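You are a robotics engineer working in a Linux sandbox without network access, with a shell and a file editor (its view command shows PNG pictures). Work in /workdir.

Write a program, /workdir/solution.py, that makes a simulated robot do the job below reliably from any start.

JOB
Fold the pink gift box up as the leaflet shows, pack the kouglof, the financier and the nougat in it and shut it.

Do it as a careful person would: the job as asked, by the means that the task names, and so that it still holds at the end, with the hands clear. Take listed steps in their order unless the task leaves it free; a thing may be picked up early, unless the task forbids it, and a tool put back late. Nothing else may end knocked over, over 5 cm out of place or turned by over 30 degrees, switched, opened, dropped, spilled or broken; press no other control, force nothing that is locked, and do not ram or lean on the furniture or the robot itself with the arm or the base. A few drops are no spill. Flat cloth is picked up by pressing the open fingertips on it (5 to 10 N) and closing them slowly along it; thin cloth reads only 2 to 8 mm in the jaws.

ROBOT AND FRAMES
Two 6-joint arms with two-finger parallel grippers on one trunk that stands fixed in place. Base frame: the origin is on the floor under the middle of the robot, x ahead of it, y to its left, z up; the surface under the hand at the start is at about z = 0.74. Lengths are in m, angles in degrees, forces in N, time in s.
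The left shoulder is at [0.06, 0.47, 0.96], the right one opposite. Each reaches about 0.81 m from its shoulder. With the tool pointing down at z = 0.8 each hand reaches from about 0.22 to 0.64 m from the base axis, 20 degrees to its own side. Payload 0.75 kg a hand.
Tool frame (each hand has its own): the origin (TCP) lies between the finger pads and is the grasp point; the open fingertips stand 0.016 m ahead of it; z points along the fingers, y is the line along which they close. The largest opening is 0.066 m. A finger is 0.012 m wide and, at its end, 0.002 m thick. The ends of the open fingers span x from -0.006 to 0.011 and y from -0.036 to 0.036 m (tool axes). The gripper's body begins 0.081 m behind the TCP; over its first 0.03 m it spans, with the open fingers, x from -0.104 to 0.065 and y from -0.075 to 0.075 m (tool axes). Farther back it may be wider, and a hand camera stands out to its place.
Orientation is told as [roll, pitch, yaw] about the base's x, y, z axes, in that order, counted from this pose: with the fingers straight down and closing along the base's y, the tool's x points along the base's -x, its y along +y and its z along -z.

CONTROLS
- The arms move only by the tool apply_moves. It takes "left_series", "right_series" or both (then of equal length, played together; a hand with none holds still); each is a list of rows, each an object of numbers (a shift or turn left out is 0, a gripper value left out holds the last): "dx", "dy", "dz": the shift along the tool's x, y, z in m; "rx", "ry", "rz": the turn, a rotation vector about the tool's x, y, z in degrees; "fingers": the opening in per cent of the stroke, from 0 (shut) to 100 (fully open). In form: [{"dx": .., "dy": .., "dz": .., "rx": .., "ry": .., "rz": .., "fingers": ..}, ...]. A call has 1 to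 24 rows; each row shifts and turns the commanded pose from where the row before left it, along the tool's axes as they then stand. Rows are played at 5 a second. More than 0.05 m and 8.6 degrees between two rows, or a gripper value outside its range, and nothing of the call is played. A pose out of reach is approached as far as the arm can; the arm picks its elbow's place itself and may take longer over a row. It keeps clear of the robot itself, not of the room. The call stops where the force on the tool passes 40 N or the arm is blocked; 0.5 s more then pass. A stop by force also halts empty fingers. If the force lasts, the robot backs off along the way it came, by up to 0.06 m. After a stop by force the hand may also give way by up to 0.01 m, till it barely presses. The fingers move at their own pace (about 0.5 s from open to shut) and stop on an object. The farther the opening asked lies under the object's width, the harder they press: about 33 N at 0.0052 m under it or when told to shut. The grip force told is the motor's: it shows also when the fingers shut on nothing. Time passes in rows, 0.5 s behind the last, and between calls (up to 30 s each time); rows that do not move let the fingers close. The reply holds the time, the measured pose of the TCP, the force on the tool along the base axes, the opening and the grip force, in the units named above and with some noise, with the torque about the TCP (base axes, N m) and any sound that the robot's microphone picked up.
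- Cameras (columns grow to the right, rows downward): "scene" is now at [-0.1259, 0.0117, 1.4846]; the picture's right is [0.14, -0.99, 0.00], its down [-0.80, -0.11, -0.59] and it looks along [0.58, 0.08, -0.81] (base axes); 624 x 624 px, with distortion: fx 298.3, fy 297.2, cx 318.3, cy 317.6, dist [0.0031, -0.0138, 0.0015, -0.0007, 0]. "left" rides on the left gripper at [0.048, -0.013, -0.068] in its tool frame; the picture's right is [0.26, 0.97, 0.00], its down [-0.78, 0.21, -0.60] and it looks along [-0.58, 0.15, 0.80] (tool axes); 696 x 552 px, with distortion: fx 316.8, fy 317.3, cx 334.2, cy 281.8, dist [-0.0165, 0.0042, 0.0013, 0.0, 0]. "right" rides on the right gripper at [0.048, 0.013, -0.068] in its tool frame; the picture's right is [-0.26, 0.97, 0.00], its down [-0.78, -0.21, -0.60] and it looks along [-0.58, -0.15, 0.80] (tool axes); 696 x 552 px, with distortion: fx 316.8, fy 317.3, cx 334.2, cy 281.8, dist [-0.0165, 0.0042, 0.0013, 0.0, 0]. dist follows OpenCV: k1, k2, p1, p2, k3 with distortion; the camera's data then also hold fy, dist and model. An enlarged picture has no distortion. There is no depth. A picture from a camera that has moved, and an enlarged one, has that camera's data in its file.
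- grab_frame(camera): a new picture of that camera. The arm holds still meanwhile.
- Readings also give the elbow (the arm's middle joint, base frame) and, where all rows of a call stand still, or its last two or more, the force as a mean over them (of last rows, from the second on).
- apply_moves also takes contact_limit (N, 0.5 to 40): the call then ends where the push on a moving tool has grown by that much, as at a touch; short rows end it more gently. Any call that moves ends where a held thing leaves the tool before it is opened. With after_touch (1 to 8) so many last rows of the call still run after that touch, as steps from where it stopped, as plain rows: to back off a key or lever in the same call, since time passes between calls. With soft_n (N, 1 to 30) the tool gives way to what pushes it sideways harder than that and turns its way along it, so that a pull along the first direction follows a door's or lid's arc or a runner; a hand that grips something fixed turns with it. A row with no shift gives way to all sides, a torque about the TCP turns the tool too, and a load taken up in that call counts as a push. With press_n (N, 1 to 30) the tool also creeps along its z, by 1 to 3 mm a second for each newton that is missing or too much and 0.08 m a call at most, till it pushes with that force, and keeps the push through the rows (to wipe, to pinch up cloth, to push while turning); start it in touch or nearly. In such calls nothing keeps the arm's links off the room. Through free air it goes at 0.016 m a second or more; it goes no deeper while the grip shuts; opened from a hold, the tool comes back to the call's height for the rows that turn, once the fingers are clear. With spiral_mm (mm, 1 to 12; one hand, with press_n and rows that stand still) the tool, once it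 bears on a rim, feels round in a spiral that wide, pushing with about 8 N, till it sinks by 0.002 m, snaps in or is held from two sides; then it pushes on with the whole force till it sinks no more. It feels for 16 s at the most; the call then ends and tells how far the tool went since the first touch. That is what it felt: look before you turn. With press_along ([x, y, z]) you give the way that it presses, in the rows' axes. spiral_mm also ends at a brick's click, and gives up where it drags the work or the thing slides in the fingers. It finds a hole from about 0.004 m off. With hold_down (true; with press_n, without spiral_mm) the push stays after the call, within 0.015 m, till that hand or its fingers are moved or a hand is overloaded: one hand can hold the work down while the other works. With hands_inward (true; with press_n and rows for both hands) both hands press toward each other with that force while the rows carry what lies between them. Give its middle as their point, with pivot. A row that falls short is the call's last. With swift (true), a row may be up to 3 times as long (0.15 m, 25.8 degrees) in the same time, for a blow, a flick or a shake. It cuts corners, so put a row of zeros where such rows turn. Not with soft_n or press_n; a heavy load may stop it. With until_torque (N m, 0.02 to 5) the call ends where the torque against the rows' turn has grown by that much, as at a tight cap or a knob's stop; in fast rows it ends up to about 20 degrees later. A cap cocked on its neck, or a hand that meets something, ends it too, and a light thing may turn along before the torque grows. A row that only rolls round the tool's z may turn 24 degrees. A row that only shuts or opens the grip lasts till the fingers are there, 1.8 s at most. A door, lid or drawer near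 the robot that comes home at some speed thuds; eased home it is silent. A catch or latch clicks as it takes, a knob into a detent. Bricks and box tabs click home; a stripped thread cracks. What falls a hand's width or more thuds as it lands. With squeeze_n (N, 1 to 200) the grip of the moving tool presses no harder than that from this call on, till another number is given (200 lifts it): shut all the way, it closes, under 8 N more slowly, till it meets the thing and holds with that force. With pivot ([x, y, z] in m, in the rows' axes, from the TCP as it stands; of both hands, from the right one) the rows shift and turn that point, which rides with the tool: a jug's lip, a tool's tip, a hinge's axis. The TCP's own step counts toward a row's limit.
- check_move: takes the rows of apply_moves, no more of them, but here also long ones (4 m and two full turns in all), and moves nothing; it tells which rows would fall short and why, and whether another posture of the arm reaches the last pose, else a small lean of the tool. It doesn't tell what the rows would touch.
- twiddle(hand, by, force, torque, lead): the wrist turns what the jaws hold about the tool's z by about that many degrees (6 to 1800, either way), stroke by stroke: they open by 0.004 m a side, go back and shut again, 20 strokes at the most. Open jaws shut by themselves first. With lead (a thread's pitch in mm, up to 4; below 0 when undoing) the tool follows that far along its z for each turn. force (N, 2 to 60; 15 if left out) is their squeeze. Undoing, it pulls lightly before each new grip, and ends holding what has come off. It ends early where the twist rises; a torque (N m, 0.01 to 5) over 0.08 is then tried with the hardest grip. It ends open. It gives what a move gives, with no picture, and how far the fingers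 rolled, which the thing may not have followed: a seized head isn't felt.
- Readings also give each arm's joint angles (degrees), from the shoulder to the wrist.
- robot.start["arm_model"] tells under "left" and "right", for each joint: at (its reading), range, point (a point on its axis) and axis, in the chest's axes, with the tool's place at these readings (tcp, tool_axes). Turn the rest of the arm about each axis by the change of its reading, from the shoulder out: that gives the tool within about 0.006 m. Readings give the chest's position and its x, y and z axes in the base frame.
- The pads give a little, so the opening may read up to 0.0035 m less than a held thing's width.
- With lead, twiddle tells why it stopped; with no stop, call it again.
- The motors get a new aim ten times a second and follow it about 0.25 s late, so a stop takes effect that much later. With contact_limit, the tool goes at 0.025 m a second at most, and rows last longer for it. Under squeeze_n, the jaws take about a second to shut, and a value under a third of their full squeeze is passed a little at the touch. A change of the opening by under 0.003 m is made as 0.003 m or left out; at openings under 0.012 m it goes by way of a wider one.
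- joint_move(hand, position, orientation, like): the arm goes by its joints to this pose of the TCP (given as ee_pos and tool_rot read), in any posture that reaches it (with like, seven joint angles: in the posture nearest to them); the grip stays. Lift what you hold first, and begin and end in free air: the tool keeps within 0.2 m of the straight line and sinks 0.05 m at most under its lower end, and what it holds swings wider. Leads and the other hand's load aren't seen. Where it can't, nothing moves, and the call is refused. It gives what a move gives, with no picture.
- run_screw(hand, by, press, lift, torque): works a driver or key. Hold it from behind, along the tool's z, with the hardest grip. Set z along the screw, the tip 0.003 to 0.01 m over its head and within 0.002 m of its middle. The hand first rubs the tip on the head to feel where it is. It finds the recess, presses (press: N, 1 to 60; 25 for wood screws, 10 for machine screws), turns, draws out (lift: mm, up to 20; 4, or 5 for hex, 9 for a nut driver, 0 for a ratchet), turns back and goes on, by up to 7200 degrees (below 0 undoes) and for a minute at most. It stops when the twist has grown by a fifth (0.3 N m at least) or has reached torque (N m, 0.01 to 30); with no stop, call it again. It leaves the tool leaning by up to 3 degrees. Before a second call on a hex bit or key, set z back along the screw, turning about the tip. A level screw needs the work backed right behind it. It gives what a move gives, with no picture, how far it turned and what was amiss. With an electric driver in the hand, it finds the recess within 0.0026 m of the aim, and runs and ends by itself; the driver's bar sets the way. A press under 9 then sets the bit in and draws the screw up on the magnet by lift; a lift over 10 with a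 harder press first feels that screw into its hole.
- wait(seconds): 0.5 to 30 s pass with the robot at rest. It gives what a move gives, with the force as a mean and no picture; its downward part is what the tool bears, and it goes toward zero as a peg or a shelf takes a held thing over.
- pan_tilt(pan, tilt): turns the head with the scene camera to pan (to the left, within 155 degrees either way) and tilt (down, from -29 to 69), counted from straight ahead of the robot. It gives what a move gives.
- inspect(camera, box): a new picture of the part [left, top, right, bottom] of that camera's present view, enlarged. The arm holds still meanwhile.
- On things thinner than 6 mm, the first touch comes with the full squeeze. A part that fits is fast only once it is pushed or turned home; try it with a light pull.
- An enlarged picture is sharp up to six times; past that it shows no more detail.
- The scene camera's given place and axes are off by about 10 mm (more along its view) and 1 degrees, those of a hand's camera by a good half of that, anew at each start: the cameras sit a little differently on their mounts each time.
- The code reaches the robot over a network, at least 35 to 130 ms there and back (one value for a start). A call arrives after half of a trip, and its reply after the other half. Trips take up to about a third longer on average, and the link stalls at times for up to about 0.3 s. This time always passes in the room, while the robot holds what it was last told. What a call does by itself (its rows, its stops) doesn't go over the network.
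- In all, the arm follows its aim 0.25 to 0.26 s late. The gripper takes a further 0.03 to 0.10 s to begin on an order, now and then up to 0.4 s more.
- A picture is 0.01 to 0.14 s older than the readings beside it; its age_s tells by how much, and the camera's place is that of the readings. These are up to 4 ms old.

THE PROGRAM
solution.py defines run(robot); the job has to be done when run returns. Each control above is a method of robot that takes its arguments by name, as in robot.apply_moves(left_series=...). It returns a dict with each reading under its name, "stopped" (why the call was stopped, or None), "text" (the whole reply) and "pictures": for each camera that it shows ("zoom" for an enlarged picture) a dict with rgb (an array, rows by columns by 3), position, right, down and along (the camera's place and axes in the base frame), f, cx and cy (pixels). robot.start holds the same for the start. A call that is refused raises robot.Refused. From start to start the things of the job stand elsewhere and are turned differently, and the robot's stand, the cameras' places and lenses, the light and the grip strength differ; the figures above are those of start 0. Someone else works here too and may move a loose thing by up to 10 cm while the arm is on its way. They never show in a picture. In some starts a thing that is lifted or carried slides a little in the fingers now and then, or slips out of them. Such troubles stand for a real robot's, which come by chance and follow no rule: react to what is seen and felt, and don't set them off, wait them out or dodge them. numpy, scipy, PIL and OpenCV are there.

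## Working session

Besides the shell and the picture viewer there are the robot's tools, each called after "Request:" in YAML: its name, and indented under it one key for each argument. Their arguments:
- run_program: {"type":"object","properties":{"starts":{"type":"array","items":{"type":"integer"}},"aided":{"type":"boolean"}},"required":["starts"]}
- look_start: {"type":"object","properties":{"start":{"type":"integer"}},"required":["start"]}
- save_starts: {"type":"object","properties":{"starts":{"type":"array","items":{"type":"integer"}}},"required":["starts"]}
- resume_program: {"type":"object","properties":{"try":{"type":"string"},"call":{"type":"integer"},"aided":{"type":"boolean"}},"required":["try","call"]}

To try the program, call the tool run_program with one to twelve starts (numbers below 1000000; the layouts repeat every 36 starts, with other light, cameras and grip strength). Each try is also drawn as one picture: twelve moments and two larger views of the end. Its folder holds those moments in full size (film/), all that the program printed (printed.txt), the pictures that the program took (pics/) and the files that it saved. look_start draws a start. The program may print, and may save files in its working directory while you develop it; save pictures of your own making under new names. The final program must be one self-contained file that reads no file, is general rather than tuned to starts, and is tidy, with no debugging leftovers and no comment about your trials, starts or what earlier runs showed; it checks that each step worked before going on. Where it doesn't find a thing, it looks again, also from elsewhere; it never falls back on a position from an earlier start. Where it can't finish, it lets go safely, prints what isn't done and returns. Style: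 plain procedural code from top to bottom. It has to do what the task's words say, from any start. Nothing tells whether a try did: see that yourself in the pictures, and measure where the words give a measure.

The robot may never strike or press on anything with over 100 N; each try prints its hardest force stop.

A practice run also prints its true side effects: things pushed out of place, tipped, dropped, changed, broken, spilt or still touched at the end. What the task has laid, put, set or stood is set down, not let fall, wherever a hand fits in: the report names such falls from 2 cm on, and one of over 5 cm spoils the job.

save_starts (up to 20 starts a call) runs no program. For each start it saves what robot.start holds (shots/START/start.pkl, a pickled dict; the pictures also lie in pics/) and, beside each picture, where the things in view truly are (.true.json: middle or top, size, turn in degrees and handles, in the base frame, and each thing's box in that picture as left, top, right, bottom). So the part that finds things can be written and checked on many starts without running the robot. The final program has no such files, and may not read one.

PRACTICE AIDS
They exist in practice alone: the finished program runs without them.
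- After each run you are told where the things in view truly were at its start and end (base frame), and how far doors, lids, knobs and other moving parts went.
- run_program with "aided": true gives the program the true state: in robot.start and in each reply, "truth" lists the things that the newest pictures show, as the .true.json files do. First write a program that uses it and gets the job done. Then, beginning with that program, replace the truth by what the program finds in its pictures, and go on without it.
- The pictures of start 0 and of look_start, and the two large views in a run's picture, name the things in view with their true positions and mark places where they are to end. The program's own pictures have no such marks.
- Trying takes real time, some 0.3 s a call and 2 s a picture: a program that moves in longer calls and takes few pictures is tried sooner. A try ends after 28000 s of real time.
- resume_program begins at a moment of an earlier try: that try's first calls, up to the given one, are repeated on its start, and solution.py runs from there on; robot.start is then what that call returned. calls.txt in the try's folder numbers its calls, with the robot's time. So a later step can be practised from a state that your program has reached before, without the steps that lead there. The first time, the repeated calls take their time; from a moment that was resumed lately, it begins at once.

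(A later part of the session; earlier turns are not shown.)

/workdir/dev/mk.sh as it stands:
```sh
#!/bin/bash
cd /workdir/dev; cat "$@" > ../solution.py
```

```bash
cd /workdir/src; cat d_ops.py; cat g_job.py
```

```text
# ---------------------------------------------------------------- touching the box

TIP_HALF_WIDTH = 6.25


def stance(azimuth, tilt, camera):
    """Tool axes in the box frame: the shaft leans by `tilt` toward `azimuth`, and the camera is toward the azimuth `camera`."""
    shaft = along(*direction(azimuth, tilt))
    return tool_axes(shaft, np.cross(-shaft, along(*direction(camera, 90))))


def backed(goal, length=0, height=0):
    """The waypoint drawn back along the tool and lifted."""
    return key(goal.pose[0] - goal.pose[1][:, 2] * length + Z * height, goal.pose[1], goal.opening)


def arrive(hand, goal, length=0, height=90):
    """Go to a waypoint at the box; unless the box is held, see first that it is still in its place."""
    travel(hand, backed(goal, length, height))
    if not state.holds:
        before = place()
        look()
        if spread_of(place() - before) > 10:
            raise Trouble("the box has been moved")
    move(hand, goal, step=20)
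    settle(hand)


def lean(hand, newtons, drop=0):
    """Make the fingertips press down with this force."""
    arm = state.arms[hand]
    for _ in range(6):
        move(hand, key(arm.aim[0] - Z * drop, arm.aim[1], None, Z * (2 - newtons)), step=4)
        missing = newtons - (force(hand)[2] - arm.idle)
        if -0.3 * newtons < missing < 0.2 * newtons:
            return
        drop = 3 if missing > 0.8 * newtons else missing / 9
    if missing > 0.5 * newtons:
        raise Trouble("the %s hand finds no hold" % hand)


def insist(hand, limit=12):
    """Push harder until the hand, held back by the card, has come to its waypoint."""
    arm = state.arms[hand]
    (point, axes), push, extra = arm.aim, arm.push, 0
    for _ in range(3):
        short = (point - actual(hand)[0]) @ unit(push)
        if short < 1 or extra == limit:
            return
        extra = min(limit, extra + 1.2 * short)
        move(hand, key(point + extra * unit(push), axes, None, push), step=4)


def touching(point, axes):
    """The waypoint at which the shut fingertips just touch a point from above."""
    return key(point + Z * TIP_HALF_WIDTH * abs(axes[2, 0]), axes, 0)


def press(hand, touch, newtons):
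    """Set the shut fingertips down and lean on them."""
    arrive(hand, backed(touch, 0, 8), 70, 10)
    state.arms[hand].idle = force(hand)[2]
    state.holds[hand] = None
    lean(hand, newtons, 8)
    state.arms[hand].held_at = actual(hand)[0]


def clear_hands():
    """Let go of the box and take both hands aside."""
    for hand in list(state.holds):
        move(hand, backed(here(hand), 0, 14), step=7)
        del state.holds[hand]
        move(hand, backed(here(hand), 65, 15))
    for hand in sorted(HANDS, key=lambda hand: -state.arms[hand].aim[0][2]):
        if distance(state.arms[hand].aim, park_key(hand).pose, 10, 10) > 1:
            travel(hand, park_key(hand))


def holding(hand, spot):
    """Whether a hand has been set on this spot of the box and still presses there."""
    arm = state.arms[hand]
    return (state.holds.get(hand) == spot and force(hand)[2] - arm.idle > 12
            and np.linalg.norm(actual(hand)[0] - arm.held_at) < 5)


def hold(hand, u, v, newtons, *stances, ignore=()):
    """Press the box on the table at a point of its floor, so that the other hand can work."""
    if holding(hand, (u, v)):
        return
    clear_hands()
    look()

    def plan(*how):
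        touch = touching(at(u, v, CARD), stance(*how))
        return [backed(touch, 0, 3), backed(touch, 70, 18)]

    press(hand, touching(at(u, v, CARD), stance(*easiest(hand, plan, *stances, ignore=ignore))), newtons)
    state.holds[hand] = u, v
    look()


def drag(way):
    """Slide the box along a way under the fingertips that press on it."""
    way = np.concatenate([np.linspace(a, b, 2 + int(spread_of(b - a) / 11))[1:] for a, b in zip(way, way[1:])])
    paths = {}
    for hand in state.holds:
        arm = state.arms[hand]
        track = carried(key((*actual(hand)[0][:2], arm.aim[0][2]), arm.aim[1], 0), way, -arm.push[2])
        paths[hand] = track + [track[-1], key(*track[-1].pose, 0, arm.push * Z)]
    play(paths)
    state.box.update(zip(("x", "y", "yaw"), way[-1]))
    look()


def slide(goal, spots):
    """Slide the box to a new place; `spots` gives, for each hand that is to press on it, the points (u, v) to choose from."""
    clear_hands()
    look()
    way = route(goal)
    for hand, points in spots.items():
        def touch(point, azimuth, tilt, camera):
            return touching(at(*point, CARD), stance(azimuth if hand == "right" else 180 - azimuth, tilt, camera))

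        def plan(*how):
            return [backed(touch(*how), 70, 18)] + carried(backed(touch(*how), 0, 3), way[::3], 22)

        tilts = (30, 40, 20, 46) if hand == "right" else (15, 25, 5)
        press(hand, touch(*easiest(hand, plan, points, (-20, 10, -45, 35), tilts, (-90, 90), moving=True)), 22)
    look()
    drag(np.r_[[place()], way[1:]])
    if len(spots) > 1 and spread_of(goal - place()) > 22:
        drag(np.array([place(), goal]))
    clear_hands()
    look()


def crease_frame(name, offset, camera, side=0, spin=0):
    """A function that gives waypoints in a plane across the crease between the floor and a wall.

    It takes a point (outward, up) from the crease, the elevation of the hand's shaft
    over the outward direction, and which tip is there: -1 inner, 1 outer, 0 both.
    The shaft leans out of that plane by `side`, toward the side where the camera is.
    """
    panel = PANELS[name]
    outward, aside = along(*panel.outward), along(*direction(camera, 90))
    origin = at(*(panel.hinge[:2] + np.abs(panel.outward[1::-1]) * offset), CARD / 2)
    sign = np.sign(tool_axes(Z, outward)[:, 0] @ aside)

    def waypoint(place, elevation, opening, tip=0, push=(0, 0), width=None):
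        shaft = outward * cos(elevation) + Z * sin(elevation)
        across = outward * sin(elevation) - Z * cos(elevation)
        point = (origin + outward * place[0] + Z * place[1] - across * tip * (width or opening) / 2
                 + shaft * TIP_HALF_WIDTH * abs(sin(side)))
        return key(point, tool_axes(shaft * cos(side) + aside * sin(side), sign * across) @ turn(Z, spin), opening,
                   outward * push[0] + Z * push[1])

    return waypoint


def polar(radius, angle):
    return radius * vec(cos(angle), sin(angle))


def steps(start, end, size):
    return np.linspace(start, end, math.ceil(abs(end - start) / size) + 1)[1:]


def chain_point(*links):
    """The end of a chain of panels, each given by its length and its angle to the one before."""
    return sum(polar(length, angle) for (length, _), angle in zip(links, np.cumsum([a for _, a in links])))


def rest(seconds):
    call("wait", seconds=seconds)


# ---------------------------------------------------------------- the job

def withdraw():
    """After a mishap: let go of whatever the fingers pinch, and back both hands out."""
    state.carrying = False
    for hand in sorted(HANDS, key=lambda hand: hand in state.holds):
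        start = here(hand)
        if hand in state.holds or start.pose[0][2] > TABLE + 230:
            continue
        start.opening = max(start.opening, min(OPEN, gap(hand) + 10) if gap(hand) > 0.8 else 0)
        for way_out in (backed(start, 70, 15), backed(start, 30, 60), backed(start, 50)):
            try:
                move(hand, start, start, way_out, step=10, squeeze_n=200)
                break
            except Trouble:
                start = here(hand)
    clear_hands()


def keep_place():
    """Bring the box to the place chosen for the present work, unless it is there or its lid is down."""
    for _ in range(3):
        walled = state.box["front"] > 60
        if state.station is None or state.box["lid"] > 35 or spread_of(state.station - place()) < (20 if walled else 33):
            return
        if walled:
            carry(state.station)
        elif state.box["back"] > 15:
            slide(state.station, {"right": [(150, 0), (135, -20), (85, -20)], "left": [(-85, 0), (-30, -5)]})
        else:
            slide(state.station, {"right": [(150, 0), (125, 75), (85, -20), (70, 130)], "left": [(-60, 60), (-85, 0), (-60, 130)]})


def work_at(wish, weights=(2, 1, 12), brink=65):
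    """Choose the box's place for the next steps, as near to a wished one as there is room."""
    state.station = station(vec(max(wish[0], min(state.front_edge + brink, 400)), *wish[1:]), weights, brink)


def achieve(what, done, step, hinges=None, tries=3):
    """Repeat a step until its result shows.  `hinges` gives the ranges of those that a mishap may leave anywhere."""
    for _ in range(tries):
        if done():
            return
        try:
            keep_place()
            step()
        except Trouble as trouble:
            print("While %s: %s." % (what, trouble))
            withdraw()
            look(hinges)
    if not done():
        raise Trouble(what + " did not work")


def bent(name, angle):
    return lambda: state.box[name] > angle


def get_ready():
    """Calibrate both hands and survey the table."""
    calibrate("left")
    survey_table()
    state.front_edge = min(c[:, 0].min() for c in corners(state.box))
    if np.hypot(*(at(150, 0, 0) - shoulder("right"))[:2]) > 660 or at(150, 0, 0)[0] < 240:
        goal = station(vec(310, 180, state.box["yaw"]), (1, 1, 50))
        achieve("drawing the blank nearer", lambda: np.hypot(*(goal - place())[:2]) < 30, lambda: slide(goal, {"left": [(0, 35)]}))
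    calibrate("right")


def raise_back():
    def hold_floor():
        hold("right", 85, -20, 25, (-15, 0, -30), (46, 40), (-90,))

    def tip_flap():
        hold_floor()
        tip_up("left", "flap", ("back", -20, 180), 157.5, 51.8)

    def lift():
        achieve("tipping the flap up", bent("flap", 11), tip_flap, {"flap": (0, 36)}, 5)
        hold_floor()
        lift_lid()

    def overfold():
        hold_floor()
        overfold_back()

    state.station = station(vec(np.clip(state.leaflet - 295, 275, 310), 205, -62), (2, 1, 15))
    hinges = {"back": (0, 100), "lid": (-45, 90), "flap": (-25, 36)}
    achieve("lifting the lid", bent("back", 28), lift, hinges)
    achieve("folding the back wall", bent("back", 76), overfold, hinges)


def raise_front():
    def hold_floor():
        hold("right", 135, 5, 27, (-15, 0, -30), (30, 36, 42, 47), (-90,))

    def fold():
        hold_floor()
        fold_front()

    state.station = station(vec(380, 160, -107), (4, 1, 4))
    for name, frame, *how in (("right inner", ("right outer", -28, -90, 16), 65, 55.8),
                              ("left inner", ("left outer", -28, -90, 16), 65, 55.8),
                              ("front", ("front", -95, 180, 16), 0, 57.3, 36)):
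        achieve("tipping the %s wall up" % name, bent(name, 11), lambda: tip_up("left", name, frame, *how), {name: (0, 36)}, 5)
    achieve("folding the front wall", bent("front", 76), fold, {"front": (0, 100)})


def raise_strip(hand):
    """Turn both ears of one side in and bend that side's strip up."""
    def held(step, *how):
        if hand == "right":
            # The fingers stand right behind the front wall, which would else give way before its ear does.
            hold("left", -30, -36, 25, (180,), (8, 14, 20), (0,), ignore=["front"])
        else:
            hold("right", 30, 0, 25, (0, -45, -90), (8, 14, 20, 26), (180, 0, -90, 90))
        step(hand, *how)

    for wall in ("front", "back"):
        name = "%s %s ear" % (hand, wall)
        achieve("folding the " + name, bent(name, 66), lambda: held(fold_ear, wall), {name: (-30, 105)})
    achieve("raising the %s side" % hand, bent(hand + " outer", 22), lambda: held(raise_side),
            {hand + " outer": (0, 60), hand + " inner": (0, 70)})


def hold_beside(hand):
    """Hold the box so that this hand can work at its side wall."""
    if hand == "right":
        hold("left", -65, -10, 22, (-135, -90, 180), (14, 8, 20), (0, 45, 90, -45))
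    else:
        hold("right", 50, -5, 22, (0, -25, -45), (8, 14, 20), (90, 180, -90))


def lock_side(hand):
    """Roll a side wall over the ears until its tab clicks into the floor."""
    def lock():
        if not closed():
            if hand == "right" and state.box["back"] < 84:
                side = "right" if state.box["right inner"] < 55 else "left"
                hold_beside(side)
                square_back(side)
            hold_beside(hand)
            crease_top(hand)
        hold_beside(hand)
        roll_over(hand)
        if closed():
            click_home(hand)

    clicks, closed = state.clicks, bent(hand + " outer", 80)
    achieve("locking the %s wall" % hand, lambda: state.clicks > clicks and closed(), lock,
            {hand + " outer": (20, 92), hand + " top": (0, 100), hand + " inner": (20, 120)}, 4)


def fold_wing(hand):
    def fold():
        if hand == "right":
            hold("left", -20, -8, 22, (-135, 180, -90), (8, 14, 0), (180, 90, 0, -90))
        else:
            hold_beside(hand)
        if state.box[hand + " wing"] < 25:
            bend_wing(hand)
        pinch_wing(hand)

    achieve("folding the %s wing" % hand, bent(hand + " wing", 84), fold, {hand + " wing": (0, 125)})


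def pack_cakes():
    def packed():
        clear_hands()
        return all([inside_box(find_cake(name).foot) for name in CAKES])

    def pack_the_rest():
        for name in CAKES:
            if not inside_box(state.cakes[name].foot):
                pack(name)

    state.cakes, obstacles, state.obstacles = {}, state.obstacles, state.fixtures
    achieve("packing the cakes", packed, pack_the_rest, tries=6)
    state.obstacles = obstacles


def shut_box():
    def shut():
        hold_wall()
        achieve("bending the flap", bent("flap", 36), lambda: (hold_wall(), bend_flap("left")), hinges)
        hold_wall()
        shut_lid()

    hinges = {"lid": (-50, 93), "flap": (0, 100)}
    achieve("shutting the lid", bent("lid", 80), shut, hinges)
    press_lid()


def run(robot):
    try:
        begin(robot)
        get_ready()
        raise_back()
        raise_front()
        work_at((365, 140, -93))
        raise_strip("right")
        work_at((330, 110, -81))
        lock_side("right")
        work_at((330, 110, -97))
        raise_strip("left")
        lock_side("left")
        fold_wing("left")
        fold_wing("right")
        work_at((315, 50, -42), (1.5, 1.5, 1.5), 35)
        pack_cakes()
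        work_at((335, 110, -85))
        shut_box()
    except Trouble as trouble:
        print("The job is not done: %s." % trouble)
        withdraw()
```

```bash
cd /workdir/src; cat e_fold.py
```

```text
# ---------------------------------------------------------------- folding

LID_PARTS = ("lid", "flap", "left wing", "right wing")


def level(hand, w, reach):
    """Press both open fingertips down, the outer one on the table; return the elevation and depth at which both bear."""
    def outer_share():
        axis = np.cross(w((1, 0), 90, 0).pose[0] - w((0, 0), 90, 0).pose[0], Z)
        return 1000 * np.array(state.reading[hand + "_moment"]) @ axis / (OPEN / 2)

    arrive(hand, w((reach, 8), 86, OPEN, 1))
    idle, depth = outer_share(), -2
    move(hand, *[w((reach, 0.5), 86, OPEN, 1, (0, -n)) for n in (0, 3, 6, 9, 12, 14, 16, 18)], step=3)
    for elevation in np.arange(86, 91, 0.5):
        move(hand, w((reach, -1.5 - depth), elevation, OPEN, 1, (0, -20)), step=3)
        if outer_share() - idle < -0.4 * force(hand)[2] < -6:
            break
        depth += np.clip((23 - force(hand)[2]) / 4, 0, 2) - (force(hand)[2] > 32)
    return elevation, depth


def scoop(hand, w, hinge, width, top, squeeze=18):
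    """Pinch a flat panel between its edge and the card behind its crease, and tip it up."""
    heel = hinge + width + 5 - OPEN
    span = hinge + width - heel
    elevation, depth = level(hand, w, heel + OPEN)
    move(hand, *[w((heel, 1.5 - depth), elevation, span - 12, -1, (0, -21), span)] * 4, step=2, squeeze_n=squeeze)
    for elevation in np.arange(94, 91 + top, 4):
        move(hand, w((heel, 2 - depth), elevation, span - 14, -1, (0, -21), span - 2), angle=3)
        if gap(hand) < span - 12:
            break
        depth += np.clip((24 - force(hand)[2]) / 8, -1, 1)
    else:
        rest(4)
    held = gap(hand)
    move(hand, w((heel, 2), elevation, held, -1), w((heel, 9), elevation, OPEN, -1, width=held), squeeze_n=200)
    move(hand, w((heel, 30), elevation, OPEN, -1), w((heel, 50), 90, OPEN, -1))


def tip_up(hand, name, frame, hinge, width, top=40):
    """Scoop a flat panel so that its edge stays off the table; `frame` gives the crease's frame."""
    scoop(hand, crease_frame(*frame), hinge, width, top)
    state.box[name] = 20
    look({name: (0, 36)})


def lift_lid():
    """Hook the flap's edge, pinch the lid and swing it up, which sets the back wall well off the table."""
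    w, flap = crease_frame("back", 0, 180), state.box["flap"]
    edge = chain_point((157.5, 0), (51.8, flap))

    def hooked(share):
        elevation = 78 - 25 * share
        tip = chain_point((57.8, 28 * share), (99.7, 20 * share), (51.8, flap + 6 * share))
        return w(tip - polar(edge[1] + 8 * share, elevation), elevation, OPEN, 1, (-2, 0.5))

    def pinched(back, lid, opening, newtons=0, reach=83, tip=0):
        point = chain_point((57.8, back), (reach, lid)) + polar(1.5 * tip, back + lid - 90)
        return w(point, back + lid, opening, tip, polar(newtons, back + lid + 90))

    arrive("left", w((edge[0] + 10, 4), 78, OPEN, 1), 0, 45)
    move("left", w((edge[0] + 8, 0), 78, OPEN, 1), w((edge[0] - 4, 0), 78, OPEN, 1, (-2, 0)), step=4)
    move("left", *[hooked(share) for share in steps(0, 1, 0.05)])
    move("left", pinched(28, 20, OPEN, 2, 113, 1), pinched(28, 20, OPEN, 2, 83, 1), step=8)
    move("left", pinched(28, 20, 3, 0, 83, 1), *[pinched(28, 20, 0)] * 3)
    if gap("left") < 0.8:
        raise Trouble("the lid is not between the fingers")
    move("left", *[pinched(back, lid, 0, newtons, 97) for back, lid, newtons in ((60, 14, 3), (80, 12, 4), (100, 10, 5))],
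         step=12, angle=5)
    rest(4)
    move("left", pinched(75, 5, 0, 1, 97), pinched(50, 4, 0, 0, 97), step=20)
    move("left", pinched(50, 4, 50, 0, 97), w(polar(228, 52), 62, 50))
    state.box.update(back=48, lid=5)
    look({"back": (0, 75), "lid": (-15, 30), "flap": (0, 36)})


def overfold_back():
    """Reach in behind the lid, down to the back wall, and push that wall over."""
    w, back = crease_frame("back", 0, 180), max(state.box["back"], 46)
    entry = min(48, state.box["back"] + 0.7 * state.box["lid"] - 4)

    def behind(radius, angle, elevation, newtons=0, frame=w):
        return frame(polar(radius, angle) + polar(3.5, angle - 90), elevation, 45, -1, polar(newtons, angle + 90))

    def plan(offset, elevation):
        aside = crease_frame("back", offset, 180)
        return [behind(228, entry + 4, elevation + 2, 0, aside), behind(226, entry, elevation, 0, aside),
                behind(192, entry, elevation - 2, 0, aside), behind(165, 62, 60, 1), behind(135, 74, 56, 2)]

    keys = plan(*easiest("left", plan, (0, -30), (64, 70, 76), ignore=LID_PARTS))
    travel("left", keys[0])
    move("left", *keys[1:], behind(110, 78, 52, 2), w(polar(57.8, back) + (9, 28), 52, 40, -1), step=20)
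    move("left", w(polar(57.8, back) + (5, 5), 52, 40, -1), behind(47, back + 10, 54, 3), step=6)
    move("left", *[behind(46, a, np.interp(a, (60, 95, 147), (55, 58, 63)), np.interp(a, (60, 95, 147), (4, 5, 12)))
                   for a in steps(back + 10, 147, 5)], step=5)
    insist("left")
    rest(11)
    move("left", behind(50, 120, 60, 3), behind(50, 95, 58), behind(55, 75, 55), step=10)
    move("left", backed(here("left"), 130))
    clear_hands()
    state.box.update({"back": 86, "lid": -24, "flap": 14, "left back ear": -21, "right back ear": -21})
    look({"back": (30, 100), "lid": (-45, 15), "flap": (-10, 36), "left back ear": (-45, 0), "right back ear": (-45, 0)})


def fold_front():
    """Hook the front wall's edge with the outer finger and fold the wall over."""
    start = state.box["front"]

    def plan(offset, side):
        w = crease_frame("front", offset, 0, side)

        def hooked(angle):
            depth = np.interp(angle, (20, 50), (start, 15))
            tip = polar(57.3, angle) - polar(depth, 78) if angle < 78 else polar(57.3 - depth, angle)
            return w(tip + polar(1.5, angle - 90), np.interp(angle, (90, 145), (78, 66)),
                     np.interp(angle, (50, 90), (OPEN, 40)), 1,
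                     polar(np.interp(angle, (20, 45, 90, 147), (3, 4, 6, 9)), max(angle, 55) + 90))

        entry = [w((66, 5), 78, OPEN, 1), w((64, 0), 78, OPEN, 1, (0, -1)), w((52, 0), 78, OPEN, 1, (-2, 0))]
        return (entry if start < 40 else [hooked(start - 20)] * 3) + [hooked(angle) for angle in steps(start, 147, 4)]

    keys = plan(*easiest("left", lambda *how: plan(*how)[::4], (55, 45, 35), (-8, 0, -16, 8, -24), ignore=["front"]))
    arrive("left", keys[0], 0, 70)
    move("left", *keys[1:3], step=3)
    move("left", *keys[3:], step=5)
    insist("left")
    rest(11)
    move("left", *[key(*k.pose, k.opening) for k in keys[-2:-18:-3]])
    move("left", backed(here("left"), 40))
    state.box.update({"front": 87, "left front ear": -14, "right front ear": -14})
    look({"front": (0, 100), "left front ear": (-24, 3), "right front ear": (-24, 3)}, {"left front ear": 0, "right front ear": 0})


def fold_ear(hand, wall):
    """Poke an ear round into the box with the shut fingertips."""
    name, out, front = hand + " " + wall + " ear", -HANDS[hand], 1 if wall == "front" else -1
    start = state.box[name]

    def behind(angle, how, clear=0, newtons=0):
        axes, shift = placements({**state.box, name: angle})[name]
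        azimuth, swerve, tilt, camera = how
        azimuth = front * (swerve * angle / 140 - azimuth)
        return key(shift + axes @ vec(out * 141, -front * 70, -4 - clear),
                   stance(azimuth if out > 0 else 180 - azimuth, tilt, camera), 0, axes[:, 2] * newtons)

    how = easiest(hand, lambda *how: [behind(start, how, 17)] + [behind(angle, how) for angle in (50, 100, 140)],
                  (25, 10, -5), (25, 50, 0), (38, 30, 46, 20), range(0, 360, 45), ignore=[name])
    arrive(hand, behind(start, how, 17), 60, 0)
    move(hand, *[behind(a, how, 0, np.interp(a, (0, 140), (1, 3))) for a in steps(start, 140, 8)], step=6)
    rest(9)
    move(hand, *[behind(a, how) for a in steps(140, 85, 12)], behind(80, how, 8))
    move(hand, backed(here(hand), 60))
    state.box[name] = 85
    look({wall: (55, 100), name: (-30, 115)})


def side_frame(hand, plan, spins=(0,)):
    """The frame across a side wall's crease in which the hand has most room for plan(frame)."""
    def frame(camera, lean, spin):
        return crease_frame(hand + " outer", -4 - lean / 3, camera, -lean * np.sign(camera), spin)

    strip = [hand + part for part in (" outer", " top", " inner", " front ear", " back ear")]
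    return frame(*easiest(hand, lambda *how: plan(frame(*how)), (90, -90), (8, 0, 16, 24, -8), spins, ignore=strip))


def raise_side(hand):
    """Hook the side strip's end with the outer finger and bend the strip up."""
    edge = chain_point((65, 0), (55.8, state.box[hand + " inner"]))[0]

    def plan(w):
        return [w((edge + 9, 4), 66, OPEN, 1), w((edge + 7, 0), 66, OPEN, 1), w((edge - 9, 0), 66, OPEN, 1, (-2, 0))] + [
            w(polar(radius, angle), 66 - angle / 6, np.interp(angle, (35, 80), (OPEN, 45)), 1, polar(3, max(angle, 50) + 90))
            for radius, angle in ((104, 8), (95, 20), (85, 35), (76, 50), (72, 65), (72, 80), (72, 91))]

    w = side_frame(hand, plan)
    keys = plan(w)
    arrive(hand, keys[0], 0, 60)
    move(hand, *keys[1:], step=6)
    rest(5)
    move(hand, w(polar(72, 70), 53, 45, 1), w(polar(80, 42), 55, 45, 1), step=10)
    move(hand, backed(here(hand), 70))
    state.box.update({hand + " outer": 38, hand + " top": 1, hand + " inner": 38})
    look({hand + " outer": (0, 60), hand + " inner": (0, 70)})


def square_back(hand):
    """Pinch an ear and use it as a lever to stand the sagging back wall upright."""
    name, out, start = hand + " back ear", -HANDS[hand], state.box["back"]

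    def spot(angle):
        axes, shift = placements({**state.box, "back": angle})[name]
        return shift + axes @ vec(out * 134, 78, CARD / 2), axes

    def plan(slant, sign):
        def pinched(angle, opening, newtons=0):
            point, axes = spot(angle)
            return key(point, tool_axes(axes @ vec(out * sin(slant), cos(slant), 0), sign * axes[:, 2]), opening,
                       newtons * unit(spot(angle + 1)[0] - point))

        return [backed(pinched(start, 30), 55), pinched(start, 30), pinched(95, 0, 13), pinched(88, 0), pinched(88, 24)]

    keys = plan(*easiest(hand, plan, (20, 10, 30, 0, 45), (1, -1), ignore=[name]))
    arrive(hand, keys[0], 0, 20)
    move(hand, keys[1], step=15)
    grip(hand, 15)
    move(hand, keys[2], keys[2], step=3, angle=4)
    rest(8)
    move(hand, *keys[3:], keys[4], backed(keys[4], 70), step=15, squeeze_n=200)
    state.box["back"] = 87
    look({"back": (70, 95)})


def crease_top(hand):
    """Stand a side wall up, and fold its narrow top down with the ends of the shut fingers."""
    outer, top = state.box[hand + " outer"], state.box[hand + " top"]

    def plan(w):
        def behind(angle, newtons):
            return w(polar(np.interp(angle, (outer, 92), (63, 68.5)), angle) - polar(6.25, 136), 46, 0, 0, polar(newtons, angle + 90))

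        def pressed(angle, wall, elevation, newtons, heading):
            ridge = chain_point((58.1, wall), (6.9, max(top, angle)))
            return w(ridge + polar(1.6, elevation), elevation, 0, 0, polar(newtons, heading))

        return [behind(outer - 12, 0), *[behind(angle, 3) for angle in np.linspace(outer, 92, 4)],
                *[pressed(*how) for how in ((0, 90, 46, 10, 220), (15, 90, 46, 22, 222), (35, 90, 55, 25, 232),
                                            (55, 90, 68, 24, 252), (70, 88, 80, 24, 268), (92, 87, 92, 27, 270))]]

    w = side_frame(hand, plan, (90, -90, 60, -60))
    keys = plan(w)
    arrive(hand, keys[0], 50, 0)
    move(hand, *keys[1:5], step=6)
    settle(hand, 1.2, along(1, 0, 0))
    move(hand, *[k for k in keys[5:-1] for _ in range(2)], step=3, angle=3)
    settle(hand, 1.5, Z)
    move(hand, keys[-1], keys[-1], step=3, angle=3)
    insist(hand, 4)
    rest(6)
    move(hand, w((-3, 63), 90, 0), w((10, 100), 80, 0), step=10)
    state.box.update({hand + " outer": 53, hand + " top": 53})
    look({hand + " outer": (20, 85), hand + " top": (0, 80)})


def roll_over(hand):
    """Roll a side wall's inner half over the ears, squeeze it until its tab is over the slot, and stroke it down."""
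    def plan(w):
        def rolled(angle, reach, elevation):
            tip = vec(-6, 59) + polar(reach, angle) + polar(1.5, angle - 90)
            return w(tip, elevation, (1 - tip[0]) / sin(elevation), -1, polar(3, angle + 90) - (4, 0))

        rolling = [w((62, 30), 42, OPEN, 1), *[w(polar(48, a), 42, OPEN, 1, polar(2.5, a + 90)) for a in (48, 68)],
                   w((1, 46), 46, 60, 1, (-4, 0)),
                   *[rolled(*how) for how in ((180, 28, 55), (200, 28, 60), (220, 30, 68), (235, 34, 79), (245, 42, 88))]]
        return (rolling if state.box[hand + " outer"] < 80 else [w((-3.5, 70), 90, 36)]) + [w((1.5, 11), 90, 28, 1, (-2, 0))]

    w = side_frame(hand, plan)
    keys = plan(w)
    arrive(hand, keys[0], 50, 0)
    move(hand, *keys[1:], step=5, angle=4)
    move(hand, *[w((1.5, 11), 90, opening, 1, (0, 1)) for opening in (20, 14, 10) for _ in range(3)],
         *[w((-3.5, 11), 90, 0)] * 4, squeeze_n=20)
    move(hand, *[w((-3.5, 11), 90, 0)] * 4, *[w((-3.5, 7), 90, 0, 0, (0, -12))] * 7, step=1.5, squeeze_n=5)
    move(hand, w((-3.5, 7), 90, 14), w((-3.5, 7), 90, 26), w((-3.5, 80), 90, 26), w((10, 110), 80, 26), squeeze_n=200)
    parts = [hand + part for part in (" outer", " top", " inner")]
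    state.box.update(zip(parts, (90, 80, 99)))
    look({parts[0]: (40, 92)}, dict(zip(parts, (52, 46, 68))))


def click_home(hand):
    """Press on a side wall's top until its tab is in the slot."""
    def plan(w):
        return [w((-6, 72), 86, 0), w((-6, 62), 86, 0), *[w((-6, 58), 86, 0, 0, (0, -n)) for n in (8, 16, 22, 22)]]

    w = side_frame(hand, plan, (90, -90, 60, -60))
    keys = plan(w)
    arrive(hand, keys[0], 30, 0)
    move(hand, *keys[1:], step=3)
    move(hand, keys[1], w((0, 100), 80, 0), step=12)
    state.box.update({hand + " top": 86, hand + " inner": 93})
    look({hand + " outer": (40, 92)})


def wing_frame(hand, slant, sign):
    """A function that gives waypoints at a wing's crease, for a hand that slants from that crease by `slant`.

    It takes the front fingertip's place (outward, forward), the angle by which the jaws are turned
    forward about the crease, and the opening.
    """
    out = -HANDS[hand]
    axes, shift = placements(state.box)["lid"]
    origin, outward, upward, ahead = shift + axes @ vec(out * 97.3, 168, CARD / 2), out * axes[:, 0], axes[:, 1], axes[:, 2]

    def waypoint(place, angle, opening, push=(0, 0)):
        along_jaws, across = outward * cos(angle) + ahead * sin(angle), ahead * cos(angle) - outward * sin(angle)
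        return key(origin + outward * place[0] + ahead * place[1] - across * opening / 2,
                   tool_axes(along_jaws * sin(slant) + upward * cos(slant), sign * across), opening,
                   outward * push[0] + ahead * push[1])

    return waypoint


def bend_wing(hand):
    """Take a wing of the lid loosely between the fingers and turn it forward, as far as the arm reaches."""
    start = state.box[hand + " wing"]

    def plan(top, *how):
        w = wing_frame(hand, *how)

        def straddled(angle, opening):
            return w(polar(16, angle) + polar(opening / 2, angle + 90), angle, opening)

        return [straddled(start, 44), *[straddled(angle, 8) for angle in (start, *steps(start, top, 12))],
                straddled(0.7 * top, 8), straddled(0.57 * top, 30)]

    how = easiest(hand, plan, (92, 80), (45, 35, 60), (1, -1), ignore=[hand + " wing"])
    keys = plan(*how)
    arrive(hand, keys[0], 60, 0)
    move(hand, *keys[1:-2], step=8)
    rest(2)
    move(hand, *keys[-2:], backed(keys[-1], 60))
    state.box[hand + " wing"] = 0.6 * (how[0] - 17)
    look({hand + " wing": (0, 80)})


def pinch_wing(hand):
    """Roll a bent wing over onto the lid and pinch it there, so that it stays folded."""
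    start = state.box[hand + " wing"]

    def plan(*how):
        w = wing_frame(hand, *how)

        def rolled(angle, reach):
            tip = polar(reach, angle) + polar(1.5, angle - 90) + (4, 0)
            return w(tip, 0, tip[1] + 2.5, polar(3, angle + 90) * (1, 0))

        return [w((58, 10), 0, 14), w((38, 12), 0, 14.5), rolled(start, 33),
                *[rolled(angle, 35) for angle in steps(start, 160, 15)], w((-32, 1), 0, 2)]

    keys = plan(*easiest(hand, plan, (60, 50, 70, 40), (1, -1), ignore=[hand + " wing", "lid"]))
    arrive(hand, keys[0], 40, 0)
    move(hand, *keys[1:6], step=6)
    move(hand, *keys[6:], step=6, squeeze_n=12)
    rest(8)
    move(hand, *[key(*k.pose, k.opening) for k in keys[-2:-8:-1]], backed(keys[-7], 70), squeeze_n=200)
    state.box[hand + " wing"] = 100
    look({hand + " wing": (0, 125)})


def bend_flap(hand):
    """Take the lid's flap loosely between the fingers and turn it forward."""
    lid, start = state.box["back"] + state.box["lid"], state.box["flap"]

    def plan(offset, camera, side):
        w = crease_frame("back", offset, camera, side)

        def straddled(leaning, angle, opening):
            return w(vec(0, 57.8) + chain_point((99.7, leaning), (16, angle)), leaning + angle, opening)

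        return [straddled(lid, start, 44), straddled(lid, start, 8),
                *[straddled(np.interp(angle, (start, 75), (lid, 42)), angle, 8) for angle in steps(start, 108, 12)],
                straddled(55, 72, 8), straddled(62, 58, 30)]

    keys = plan(*easiest(hand, plan, (10, -20, -50), (180, 0), (0, 15, -15), ignore=LID_PARTS))
    arrive(hand, keys[0], 60, 0)
    move(hand, *keys[1:6], step=8)
    move(hand, *keys[6:-2], step=8)
    rest(2)
    move(hand, *keys[-2:], backed(keys[-1], 60))
    state.box.update(lid=-25, flap=47)
    look({"lid": (-50, 10), "flap": (0, 80)})
```

```bash
cd /workdir/src; cat f_pack.py; cat dbg.py mk.sh ex.sh t.sh
```

```text
# ---------------------------------------------------------------- carrying, packing and shutting

PLACES = {"financier": (-53, 11), "kouglof": (-2, 13), "nougat": (51, 15)}
LIKENESS = {"financier": 0.8, "kouglof": 0.6, "nougat": 0.84}


def grip(hand, newtons):
    """Shut the fingers gently until they hold what is between them."""
    state.arms[hand].opening = 0
    move(hand, *[here(hand)] * 4, squeeze_n=newtons)


def carry(goal):
    """Pinch the front wall and slide the box to a new place."""
    clear_hands()
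    look({"front": (65, 98)})
    way = route(goal)

    def plan(u, tilt, camera):
        pinch = key(at(u, -51.5 - 32 * cos(state.box["front"]), 32), stance(180, tilt, camera), 0)
        return [backed(pinch, 0, 55)] + carried(pinch, way[::2])

    keys = plan(*easiest("left", plan, (-40, 40), (0, 15), (180, 0), ignore=["front"], moving=True))[1:]
    arrive("left", key(*keys[0].pose, 34), 0, 55)
    grip("left", 12)
    if gap("left") < 0.8:
        raise Trouble("the front wall is not between the fingers")
    move("left", *keys[1:], keys[-1], step=12, angle=4)
    state.box.update(zip(("x", "y", "yaw"), goal))
    move("left", *[key(*keys[-1].pose, 24)] * 2, key(keys[-1].pose[0] + Z * 70, keys[-1].pose[1], 24), squeeze_n=200)
    clear_hands()
    look()


def inside_box(foot):
    """Whether a cake's foot is on the box's floor."""
    u, v, _ = (foot - at(0, 0, 0)) @ turn(Z, state.box["yaw"])
    return abs(u) < 95 and abs(v) < 48


def find_cake(name):
    """Look for a cake with the head camera: where it was last seen, on the dish, and then all around."""
    centre = state.dish.mean(0)
    last = state.cakes[name].foot if name in state.cakes else centre
    around = [(vec(x, y, 0), 120) for x in (340, 540) for y in (-300, -100, 100, 300)]
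    for near, reach in ((last, 110), (centre, 130), (at(0, 0, 0), 120), *around):
        near = vec(*near[:2], DISH_TOP)
        view = close_up(rectangle(near, 2 * reach, 2 * reach, 0), 40)
        cake = match_cake(view, name, match_cake(view, name, near, reach).foot, 8)
        if cake.quality > LIKENESS[name]:
            state.cakes[name] = cake
            return cake
    raise Trouble("the %s is not in sight" % name)


def cake_points(name):
    cake, (length, width, height) = state.cakes[name], CAKES[name]
    points = np.concatenate([filled(cake.foot + Z * z, length, width, cake.yaw, 6) for z in (height / 2, height)])
    return points[np.hypot(*(points - cake.foot).T[:2]) < (24 if name == "kouglof" else 40)]


def cake_key(foot, azimuth, tilt, flip, opening):
    """The waypoint at which the fingers are around a cake that stands on `foot`."""
    shaft = direction(azimuth, tilt)
    return key(foot + Z * (4 + TIP_HALF_WIDTH * sin(tilt)) - 7 * shaft * (1, 1, 0),
               tool_axes(shaft, flip * direction(azimuth + 90, 90)), opening)


def plan_cake(name):
    """The waypoints at the cake and at its place in the box that leave the hand most room."""
    cake, width, cloud = state.cakes[name], CAKES[name][1], box_points()
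    others = np.concatenate([cake_points(other) for other in state.cakes if other != name] + [np.zeros((0, 3))])

    def best(point, azimuths, tilt, flip, openings):
        keys = [cake_key(point, azimuth, tilt, flip, min(OPEN, width + more)) for azimuth in azimuths for more in openings]
        costs = [strain("right", [k, backed(k, 0, 35), backed(k, 0, 70)], cloud, 12)
                 + 8 * max(0, 5 - distance_to_hand(k, others)) ** 2 - k.opening for k in keys]
        return min(costs), keys[int(np.argmin(costs))]

    grips = cake.yaw + np.arange(0, 360, {"financier": 180, "kouglof": 30, "nougat": 90}[name])
    options = [(a + b + tilt / 2, taken, given) for tilt in range(6, 39, 4) for flip in (1, -1)
               for a, taken in [best(cake.foot, grips, tilt, flip, (20, 14, 9))]
               for b, given in [best(at(*PLACES[name], CARD + 1), state.box["yaw"] + vec(-90, -80, -100, -70), tilt, flip, (7,))]]
    return min(options, key=lambda option: option[0])[1:]


def hover_over(name):
    """Bring the right hand over a cake, going by its own camera; return the waypoints for taking and for giving."""
    for _ in range(3):
        taken, given = plan_cake(name)
        travel("right", backed(key(*taken.pose, OPEN), 0, 50))
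        settle("right")
        view, planned = photograph("right"), state.cakes[name]
        for other, known in state.cakes.items():
            near = match_cake(view, other, known.foot, 14)
            far = match_cake(view, other, match_cake(view, other, known.foot, 110).foot, 8)
            cake = near if near.quality > far.quality - 0.1 else far
            if cake.quality > LIKENESS[other] - 0.12 * (cake is near):
                state.cakes[other] = cake
        if state.cakes[name] is planned:
            raise Trouble("the %s is not under the hand" % name)
        if np.linalg.norm(state.cakes[name].foot - planned.foot) < 15:
            return plan_cake(name)
    raise Trouble("the %s does not keep its place" % name)


def pack(name):
    """Take a cake and set it down in the box."""
    hand, width = "right", CAKES[name][1]
    taken, given = hover_over(name)
    travel(hand, backed(taken, 0, 35))
    settle(hand)
    move(hand, taken, step=12)
    settle(hand)
    move(hand, *[key(*taken.pose, width + 8)] * 2)
    grip(hand, 2.5)
    if gap(hand) < width - 8:
        raise Trouble("the %s is not between the fingers" % name)
    state.carrying = True
    move(hand, backed(here(hand), 0, 45), step=12)
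    travel(hand, backed(key(*given.pose, 0), 0, 76))
    settle(hand)
    move(hand, backed(key(*given.pose, 0), 0, 8), step=12)
    settle(hand)
    move(hand, key(*given.pose), step=4)
    state.carrying = False
    move(hand, given, given, given, backed(given, 0, 76), step=15, squeeze_n=200)
    state.cakes[name].foot = at(*PLACES[name], CARD + 1)


def hold_wall():
    """Press the box on the table at the top of its right wall, clear of the lid's way."""
    if holding("right", "wall"):
        return
    clear_hands()
    look()
    point = at(100, -15, 61)
    how = easiest("right", lambda *how: [key(point + Z * 5, stance(*how), 0)], (0, -15), (50, 56, 44), (0, 180),
                  folds={"lid": 20}, ignore=["right top", "right outer", "right inner", "right wing"])
    press("right", touching(point, stance(*how)), 20)
    state.holds["right"] = "wall"
    look()


def look_at_lid():
    """See from the side how the lid stands; from above, a lid that is ajar looks like a shut one."""
    def plan(azimuth, tilt):
        axes = stance(azimuth, tilt, azimuth)
        return [key(at(-70, 0, 75) - axes @ vec(-50, 0, 140), axes, OPEN)]

    clear_hands()
    travel("left", plan(*easiest("left", plan, (185, 200, 170), (45, 38, 30)))[0])
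    look({"lid": (-50, 93), "flap": (0, 110)}, {"lid": 50, "flap": 42}, {"lid": 88, "flap": 92}, camera="left")


def shut_lid():
    """Bring the lid down by its flap, which the front fingertip steers in behind the front wall."""
    lid, flap = state.box["back"] + state.box["lid"] - 90, state.box["flap"]

    def plan(offset, side, camera):
        w = crease_frame("back", offset, 180, side, camera)

        def on_flap(lid, flap, elevation, newtons=0, clear=0):
            point = vec(0, 57.8) + chain_point((99.7, 90 + lid), (36, flap)) + polar(1.5 + clear, lid + flap)
            return w(point, elevation, 60, -1, polar(newtons, 265 + lid))

        def on_lid(lid, reach, newtons):
            return w(vec(0, 57.8) + polar(reach, 90 + lid) + polar(1.5, lid), 92, 60, 1, (0, -newtons))

        way = ((0, flap + 12, 80, 2), (15, 88, 82, 5), (30, 106, 85, 6), (45, 117, 88, 7))
        return [on_flap(lid, flap, 80, 0, 6), *[on_flap(*how) for how in way if how[0] > lid],
                on_flap(55, 122, 92, 8), on_flap(60, 121, 95, 8), on_flap(65, 117, 97, 8),
                on_lid(74, 44, 7), on_lid(82, 48, 8), on_lid(89, 49, 8)]

    keys = plan(*easiest("left", plan, (50, 40, 30), (8, 0, 16), (180, 0), ignore=[*LID_PARTS, "front"]))
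    arrive("left", keys[0], 50, 0)
    move("left", *keys[1:-5], step=6)
    move("left", *keys[-5:-2], step=4)
    move("right", backed(here("right"), 20, 6), backed(here("right"), 60, 20), step=8)
    state.holds.clear()
    move("left", *keys[-2:], keys[-1], step=4)
    move("left", backed(here("left"), 0, 40), step=10)
    state.box.update(lid=60, flap=60)
    look_at_lid()


def press_lid():
    """Press the lid home at its front edge."""
    def touch(*how):
        return touching(at(0, -38, 60), stance(*how))

    press("left", touch(*easiest("left", lambda *how: [backed(touch(*how), 0, 3)], (180,), (8, 16), (180, 0, 90))), 10)
    rest(3)
    look_at_lid()


# ---- development aids
import pickle, base64, zlib, time, traceback, inspect as _inspect
np.set_printoptions(linewidth=200, suppress=True, precision=1)
D = SimpleNamespace(n=0, log=[], views=[], truth={}, last=[], t0=time.time(), shown={}, off=None, stack=[], trace=set(), cheat=False, lines=[], part=0, dry=False, tb=None)
def say(*a): D.lines.append('%4d %s' % (D.n, ' '.join(map(str, a))))
_print = print
def print(*a): say('PRINT', *a); _print('#%d' % D.n, *a)
_call = call
def call(name, **arguments):
    r = _call(name, **arguments); D.n += 1
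    if r.get('pictures'):
        D.last = r.get('truth', [])
        for t in D.last: D.truth[t['name'].replace('pink gift box ', '')] = t
    if name == 'apply_moves':
        D.log.append((D.n, list(D.stack), [k[:-7] for k in arguments if k.endswith('_series')], {h: (a.command, a.aim, a.push, a.way.copy(), a.sag.copy(), a.offset.copy(), a.opening) for h, a in state.arms.items()},
                      {k: v for k, v in r.items() if k not in ('pictures', 'truth', 'text')}))
    for l in r['text'].split('\n'):
        if 'heard' in l: say('   ', l[:120])
    if r.get('stopped'): say('    STOP', r['stopped'][:160])
    return r
_as_view = as_view
def as_view(picture, camera):
    p = {**picture, 'rgb': cv2.imencode('.jpg', picture['rgb'][..., ::-1], [cv2.IMWRITE_JPEG_QUALITY, 96, cv2.IMWRITE_JPEG_SAMPLING_FACTOR, cv2.IMWRITE_JPEG_SAMPLING_FACTOR_444])[1]}
    D.views.append((D.n, camera, p, {k: x for k, x in state.reading.items() if k not in ('pictures', 'truth', 'text')}, dict(getattr(state, 'box', {})), D.last, dict(state.mounts), {h: a.offset for h, a in state.arms.items()}))
    return _as_view(picture, camera)
def dump():
    pickle.dump((D.log, D.views), open('log%02d.pkl' % D.part, 'wb')); D.part += 1; D.log, D.views = [], []
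    open('trace.txt', 'w').write('\n'.join(D.lines) + '\n')
def mark(name):
    s = {k: v for k, v in vars(state).items() if k not in ('robot', 'reading', 'shots')}
    if 'overview' in s: s['overview'] = SimpleNamespace(**{**vars(s['overview']), 'rgb': np.zeros((624, 1, 1), 'u1'), 'colours': None})
    open('mark_%s.txt' % name, 'w').write(base64.b64encode(zlib.compress(pickle.dumps((D.n, s, D.off, name)))).decode())
    say('MARK', name, 'call', D.n, 'clock', state.reading.get('clock'), 'real %.0f' % (time.time() - D.t0))
def restore(robot):
    D.n, s, D.off, name = pickle.loads(zlib.decompress(base64.b64decode(RESUME)))
    vars(state).update(s); [vars(a).setdefault('held_at',0) for a in state.arms.values()]; state.robot = robot; state.shots = []; state.reading = robot.start
    if 'left_ee_pos' not in robot.start: call('wait', seconds=0.5)
    return name
NAMES = {'front wall': 'front', 'back wall': 'back', 'tuck flap': 'flap'}
for _s in ('left', 'right'): NAMES.update({_s + ' outer wall': _s + ' outer', _s + ' wall top': _s + ' top', _s + ' inner wall': _s + ' inner', _s + ' lid wing': _s + ' wing'})
def truth_box(last=None, box=None):
    b = dict(box if box is not None else state.box); last = D.last if last is None else last
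    for t in last:
        n = t['name'].replace('pink gift box ', '')
        if n == 'pink gift box': b['x'], b['y'], b['yaw'], b['tilt'] = t['centre'][0] * 1000, t['centre'][1] * 1000, t['yaw'], t['tilt']
        if 'now' in t and NAMES.get(n, n) in PANELS: b[NAMES.get(n, n)] = t['now']
    return b
def abbr(h): return ''.join(w[0] for w in h.split()) if ' ' in h else h
def short(b):
    ch = [h for h in HINGES if abs(D.shown.get(h, 0) - b[h]) > 2.5]; D.shown.update({h: b[h] for h in ch})
    return '(%.0f %.0f %.0f%s) ' % (b['x'], b['y'], b['yaw'], ' tilt %s' % b['tilt'] if b.get('tilt') else '') + ' '.join('%s %.0f' % (abbr(h), b[h]) for h in ch)
def tips():
    B = turn(Z, state.box['yaw']); out = []
    for h, a in state.arms.items():
        if a.aim[0][2] < TABLE + 230:
            p = actual(h)[0]; f = lambda v: '%.0f %.0f %.0f' % tuple(B.T @ v)
            out.append('%s[%s e %s F %s g%.0f]' % (h[0], f(p - at(0, 0, 0)), f(p - a.aim[0]), f(force(h)), gap(h)))
    return ' '.join(out)
def peek(tag):
    if D.truth: close_up(np.vstack(corners(state.box)), 40); D.tb = truth_box(box=D.tb)
    say('   ', tag, short(D.tb) if D.truth else '', tips())
_look = look
def look(loose=None, *alt, **o):
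    _look(loose, *alt, **o); b = state.box
    if not D.truth: return say('    look', short(b), 'q %.2f' % state.support)
    t = D.tb = truth_box(box=D.tb)
    if D.off is None: D.off = place() - place(t)
    e = place() - place(t) - D.off
    fresh = truth_box(box={})
    bad = [h for h in HINGES if h in fresh and abs(b[h] - t[h]) > (5 if h in (loose or ()) else 9)]
    if loose or bad or spread_of(e) > 7 or state.support < 0.7:
        say('    look', short(t), '| q %.2f' % state.support, 'E %s' % e if spread_of(e) > 7 else '', *['%s %.0f!%.0f' % (abbr(h), b[h], t[h]) for h in bad])
    if D.cheat:
        b.update({h: t[h] for h in bad if abs(b[h] - t[h]) > 10})
        if spread_of(e) > 18: b.update(zip(('x', 'y', 'yaw'), place(t) + D.off))
MN = ['q1', 'q2', 'q3', 'q4', 'q5', 'q6', 'plat', 'table', 'things', 'other', 'box']
def note(hand, what, keys, cloud, tips, limit):
    m = np.min([margins(hand, k, cloud, tips) for k in keys], axis=0)
    bad = ' '.join('%s %.0f' % (n, v) for n, v in zip(MN, m) if v < limit)
    if bad: say('    plan', hand[0], what, '|', bad)
_easiest = easiest
def easiest(hand, plan, *choices, **o):
    best = _easiest(hand, plan, *choices, **o); keys = plan(*best); cloud = box_points(o.get('folds'), o.get('ignore', ()))
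    note(hand, str(best).replace(' ', ''), keys[:2] if o.get('moving') else keys, cloud, 22, 5)
    if o.get('moving'): note(hand, 'moving', keys[2:], None, 22, 5)
    return best
_play = play
def play(paths, **o):
    caller = _inspect.stack(0)[1].function
    if caller == 'travel':
        for h, rows in paths.items(): note(h, 'travel', rows, box_points(), 0, -1)
    _play(paths, **o)
    if caller == 'move' and D.stack and D.stack[-1] in D.trace and _inspect.stack(0)[2].function == D.stack[-1]: (wall(next(iter(paths)), 'L') if D.stack[-1] in ('crease_top', 'roll_over', 'click_home') else 0, D.stack[-1] in ('crease_top', 'roll_over', 'click_home')) [1] or peek('L%d' % (_inspect.stack(0)[2].lineno - globals()['_' + D.stack[-1]].__code__.co_firstlineno))
_rest = rest
def rest(seconds): _rest(seconds); D.dry or peek('peak')
def wrapped(name):
    f = globals()['_' + name] = globals()[name]
    def g(*a, **k):
        D.dry or D.stack or mark('c%d' % D.n) or D.lines.pop()
        say('  ' * len(D.stack) + name, *[np.round(x) if isinstance(x, np.ndarray) else x for x in a[:3] if isinstance(x, (str, int, np.ndarray))]); D.stack.append(name)
        try: return f(*a, **k)
        finally: D.stack.pop()
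    globals()[name] = g
for _n in 'calibrate slide carry tip_up lift_lid overfold_back fold_front fold_ear raise_side square_back crease_top roll_over click_home bend_wing pinch_wing bend_flap pack shut_lid press_lid withdraw'.split(): wrapped(_n)
_press = press
def press(hand, *a): _press(hand, *a); say('    pressed', tips())
_grip = grip
def grip(hand, n): _grip(hand, n); say('    grip', tips())
_find_cake = find_cake
def find_cake(name):
    c = _find_cake(name); t = D.truth.get(name)
    say('    cake', name, 'q %.2f' % c.quality, np.round(c.foot[:2]), c.yaw, t and (t['centre'], t['yaw'], t['tilt'])); return c
STAGES = [l.strip() for l in SOURCE_RUN.split('\n')]
def run(robot):
    try:
        first = 0
        if RESUME: restore(robot); first = state.stage
        if EXP:
            try: exec(EXP, globals())
            finally: _print('\n'.join(l[5:] for l in D.lines if 'MARK' not in l)[-QUIET:])
            return
        for i in range(first, min(len(STAGES), LAST)):
            state.stage, state.robot = i, robot
            if i: say('==', i, STAGES[i]); D.dry or (mark('s%d' % i), dump())
            exec(STAGES[i], globals(), {'robot': robot})
        print('END', state.reading.get('clock'), 'real %.0f' % (time.time() - D.t0))
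    except Trouble as trouble:
        print('NOT DONE stage', state.stage, trouble); D.dry or withdraw()
    except Exception:
        print(traceback.format_exc()[-700:])
    finally: D.dry or (mark('end'), dump())
LAST, EXP, QUIET = 99, None, 1
def wall(hand, tag=''):
    close_up(np.vstack(corners(state.box)), 40); t = D.tb = truth_box(box=D.tb); o, p, i = [t[hand + n] for n in (' outer', ' top', ' inner')]
    say(tag, '%.1f %.1f %.1f' % (o, p, i), 'tab %.1f %.1f' % tuple(chain_point((58.1, o), (6.9, p), (58.3, i)) * (-1, 1) + (0, 1.5)), 'ears %.0f %.0f' % (t[hand + ' front ear'], t[hand + ' back ear']), re.search(hand[0] + r'\[.*?\]|$', tips())[0])
#!/bin/bash
# mk.sh [-f] | [-r RUNDIR MARK] [python statements]
cd /workdir/src
P="a_base.py b_see.py bz_things.py c_cal.py cy_station.py cz_room.py d_ops.py e_fold.py f_pack.py g_job.py"
if [ "$1" = "-f" ]; then cat $P > ../solution.py; python3 -m py_compile ../solution.py; exit; fi
R="RESUME = None"
if [ "$1" = "-r" ]; then d=$(ls -d /workdir/runs/$2* | head -1); R="RESUME = '$(cat $d/mark_$3.txt)'"; grep "MARK $3 " $d/trace.txt; shift 3; fi
{ cat $P; echo; echo "SOURCE_RUN = '''$(sed -n '/^def run(robot)/,/except Trouble/p' g_job.py | sed '1,2d;$d')'''"; cat dbg.py; echo "$R"; echo "$@"; } > ../solution.py
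python3 -m py_compile ../solution.py
#!/bin/bash
# ex.sh RUN MARK file [statements]
cd /workdir/src; ./mk.sh -r $1 $2 "EXP=r'''$(cat $3)'''; $4"; echo "${2#c}"
#!/bin/bash
# t.sh RUN from to [width]
grep -v MARK /workdir/runs/$1/trace.txt | awk -v a=$2 -v b=$3 '$1>=a && $1<=b' | sed 's/  */ /g; s/stopped in row \([0-9]*\).*limit at/row \1/; s/(the readings.*//; s/; the commanded.*//' | cut -c1-${4:-150}
```

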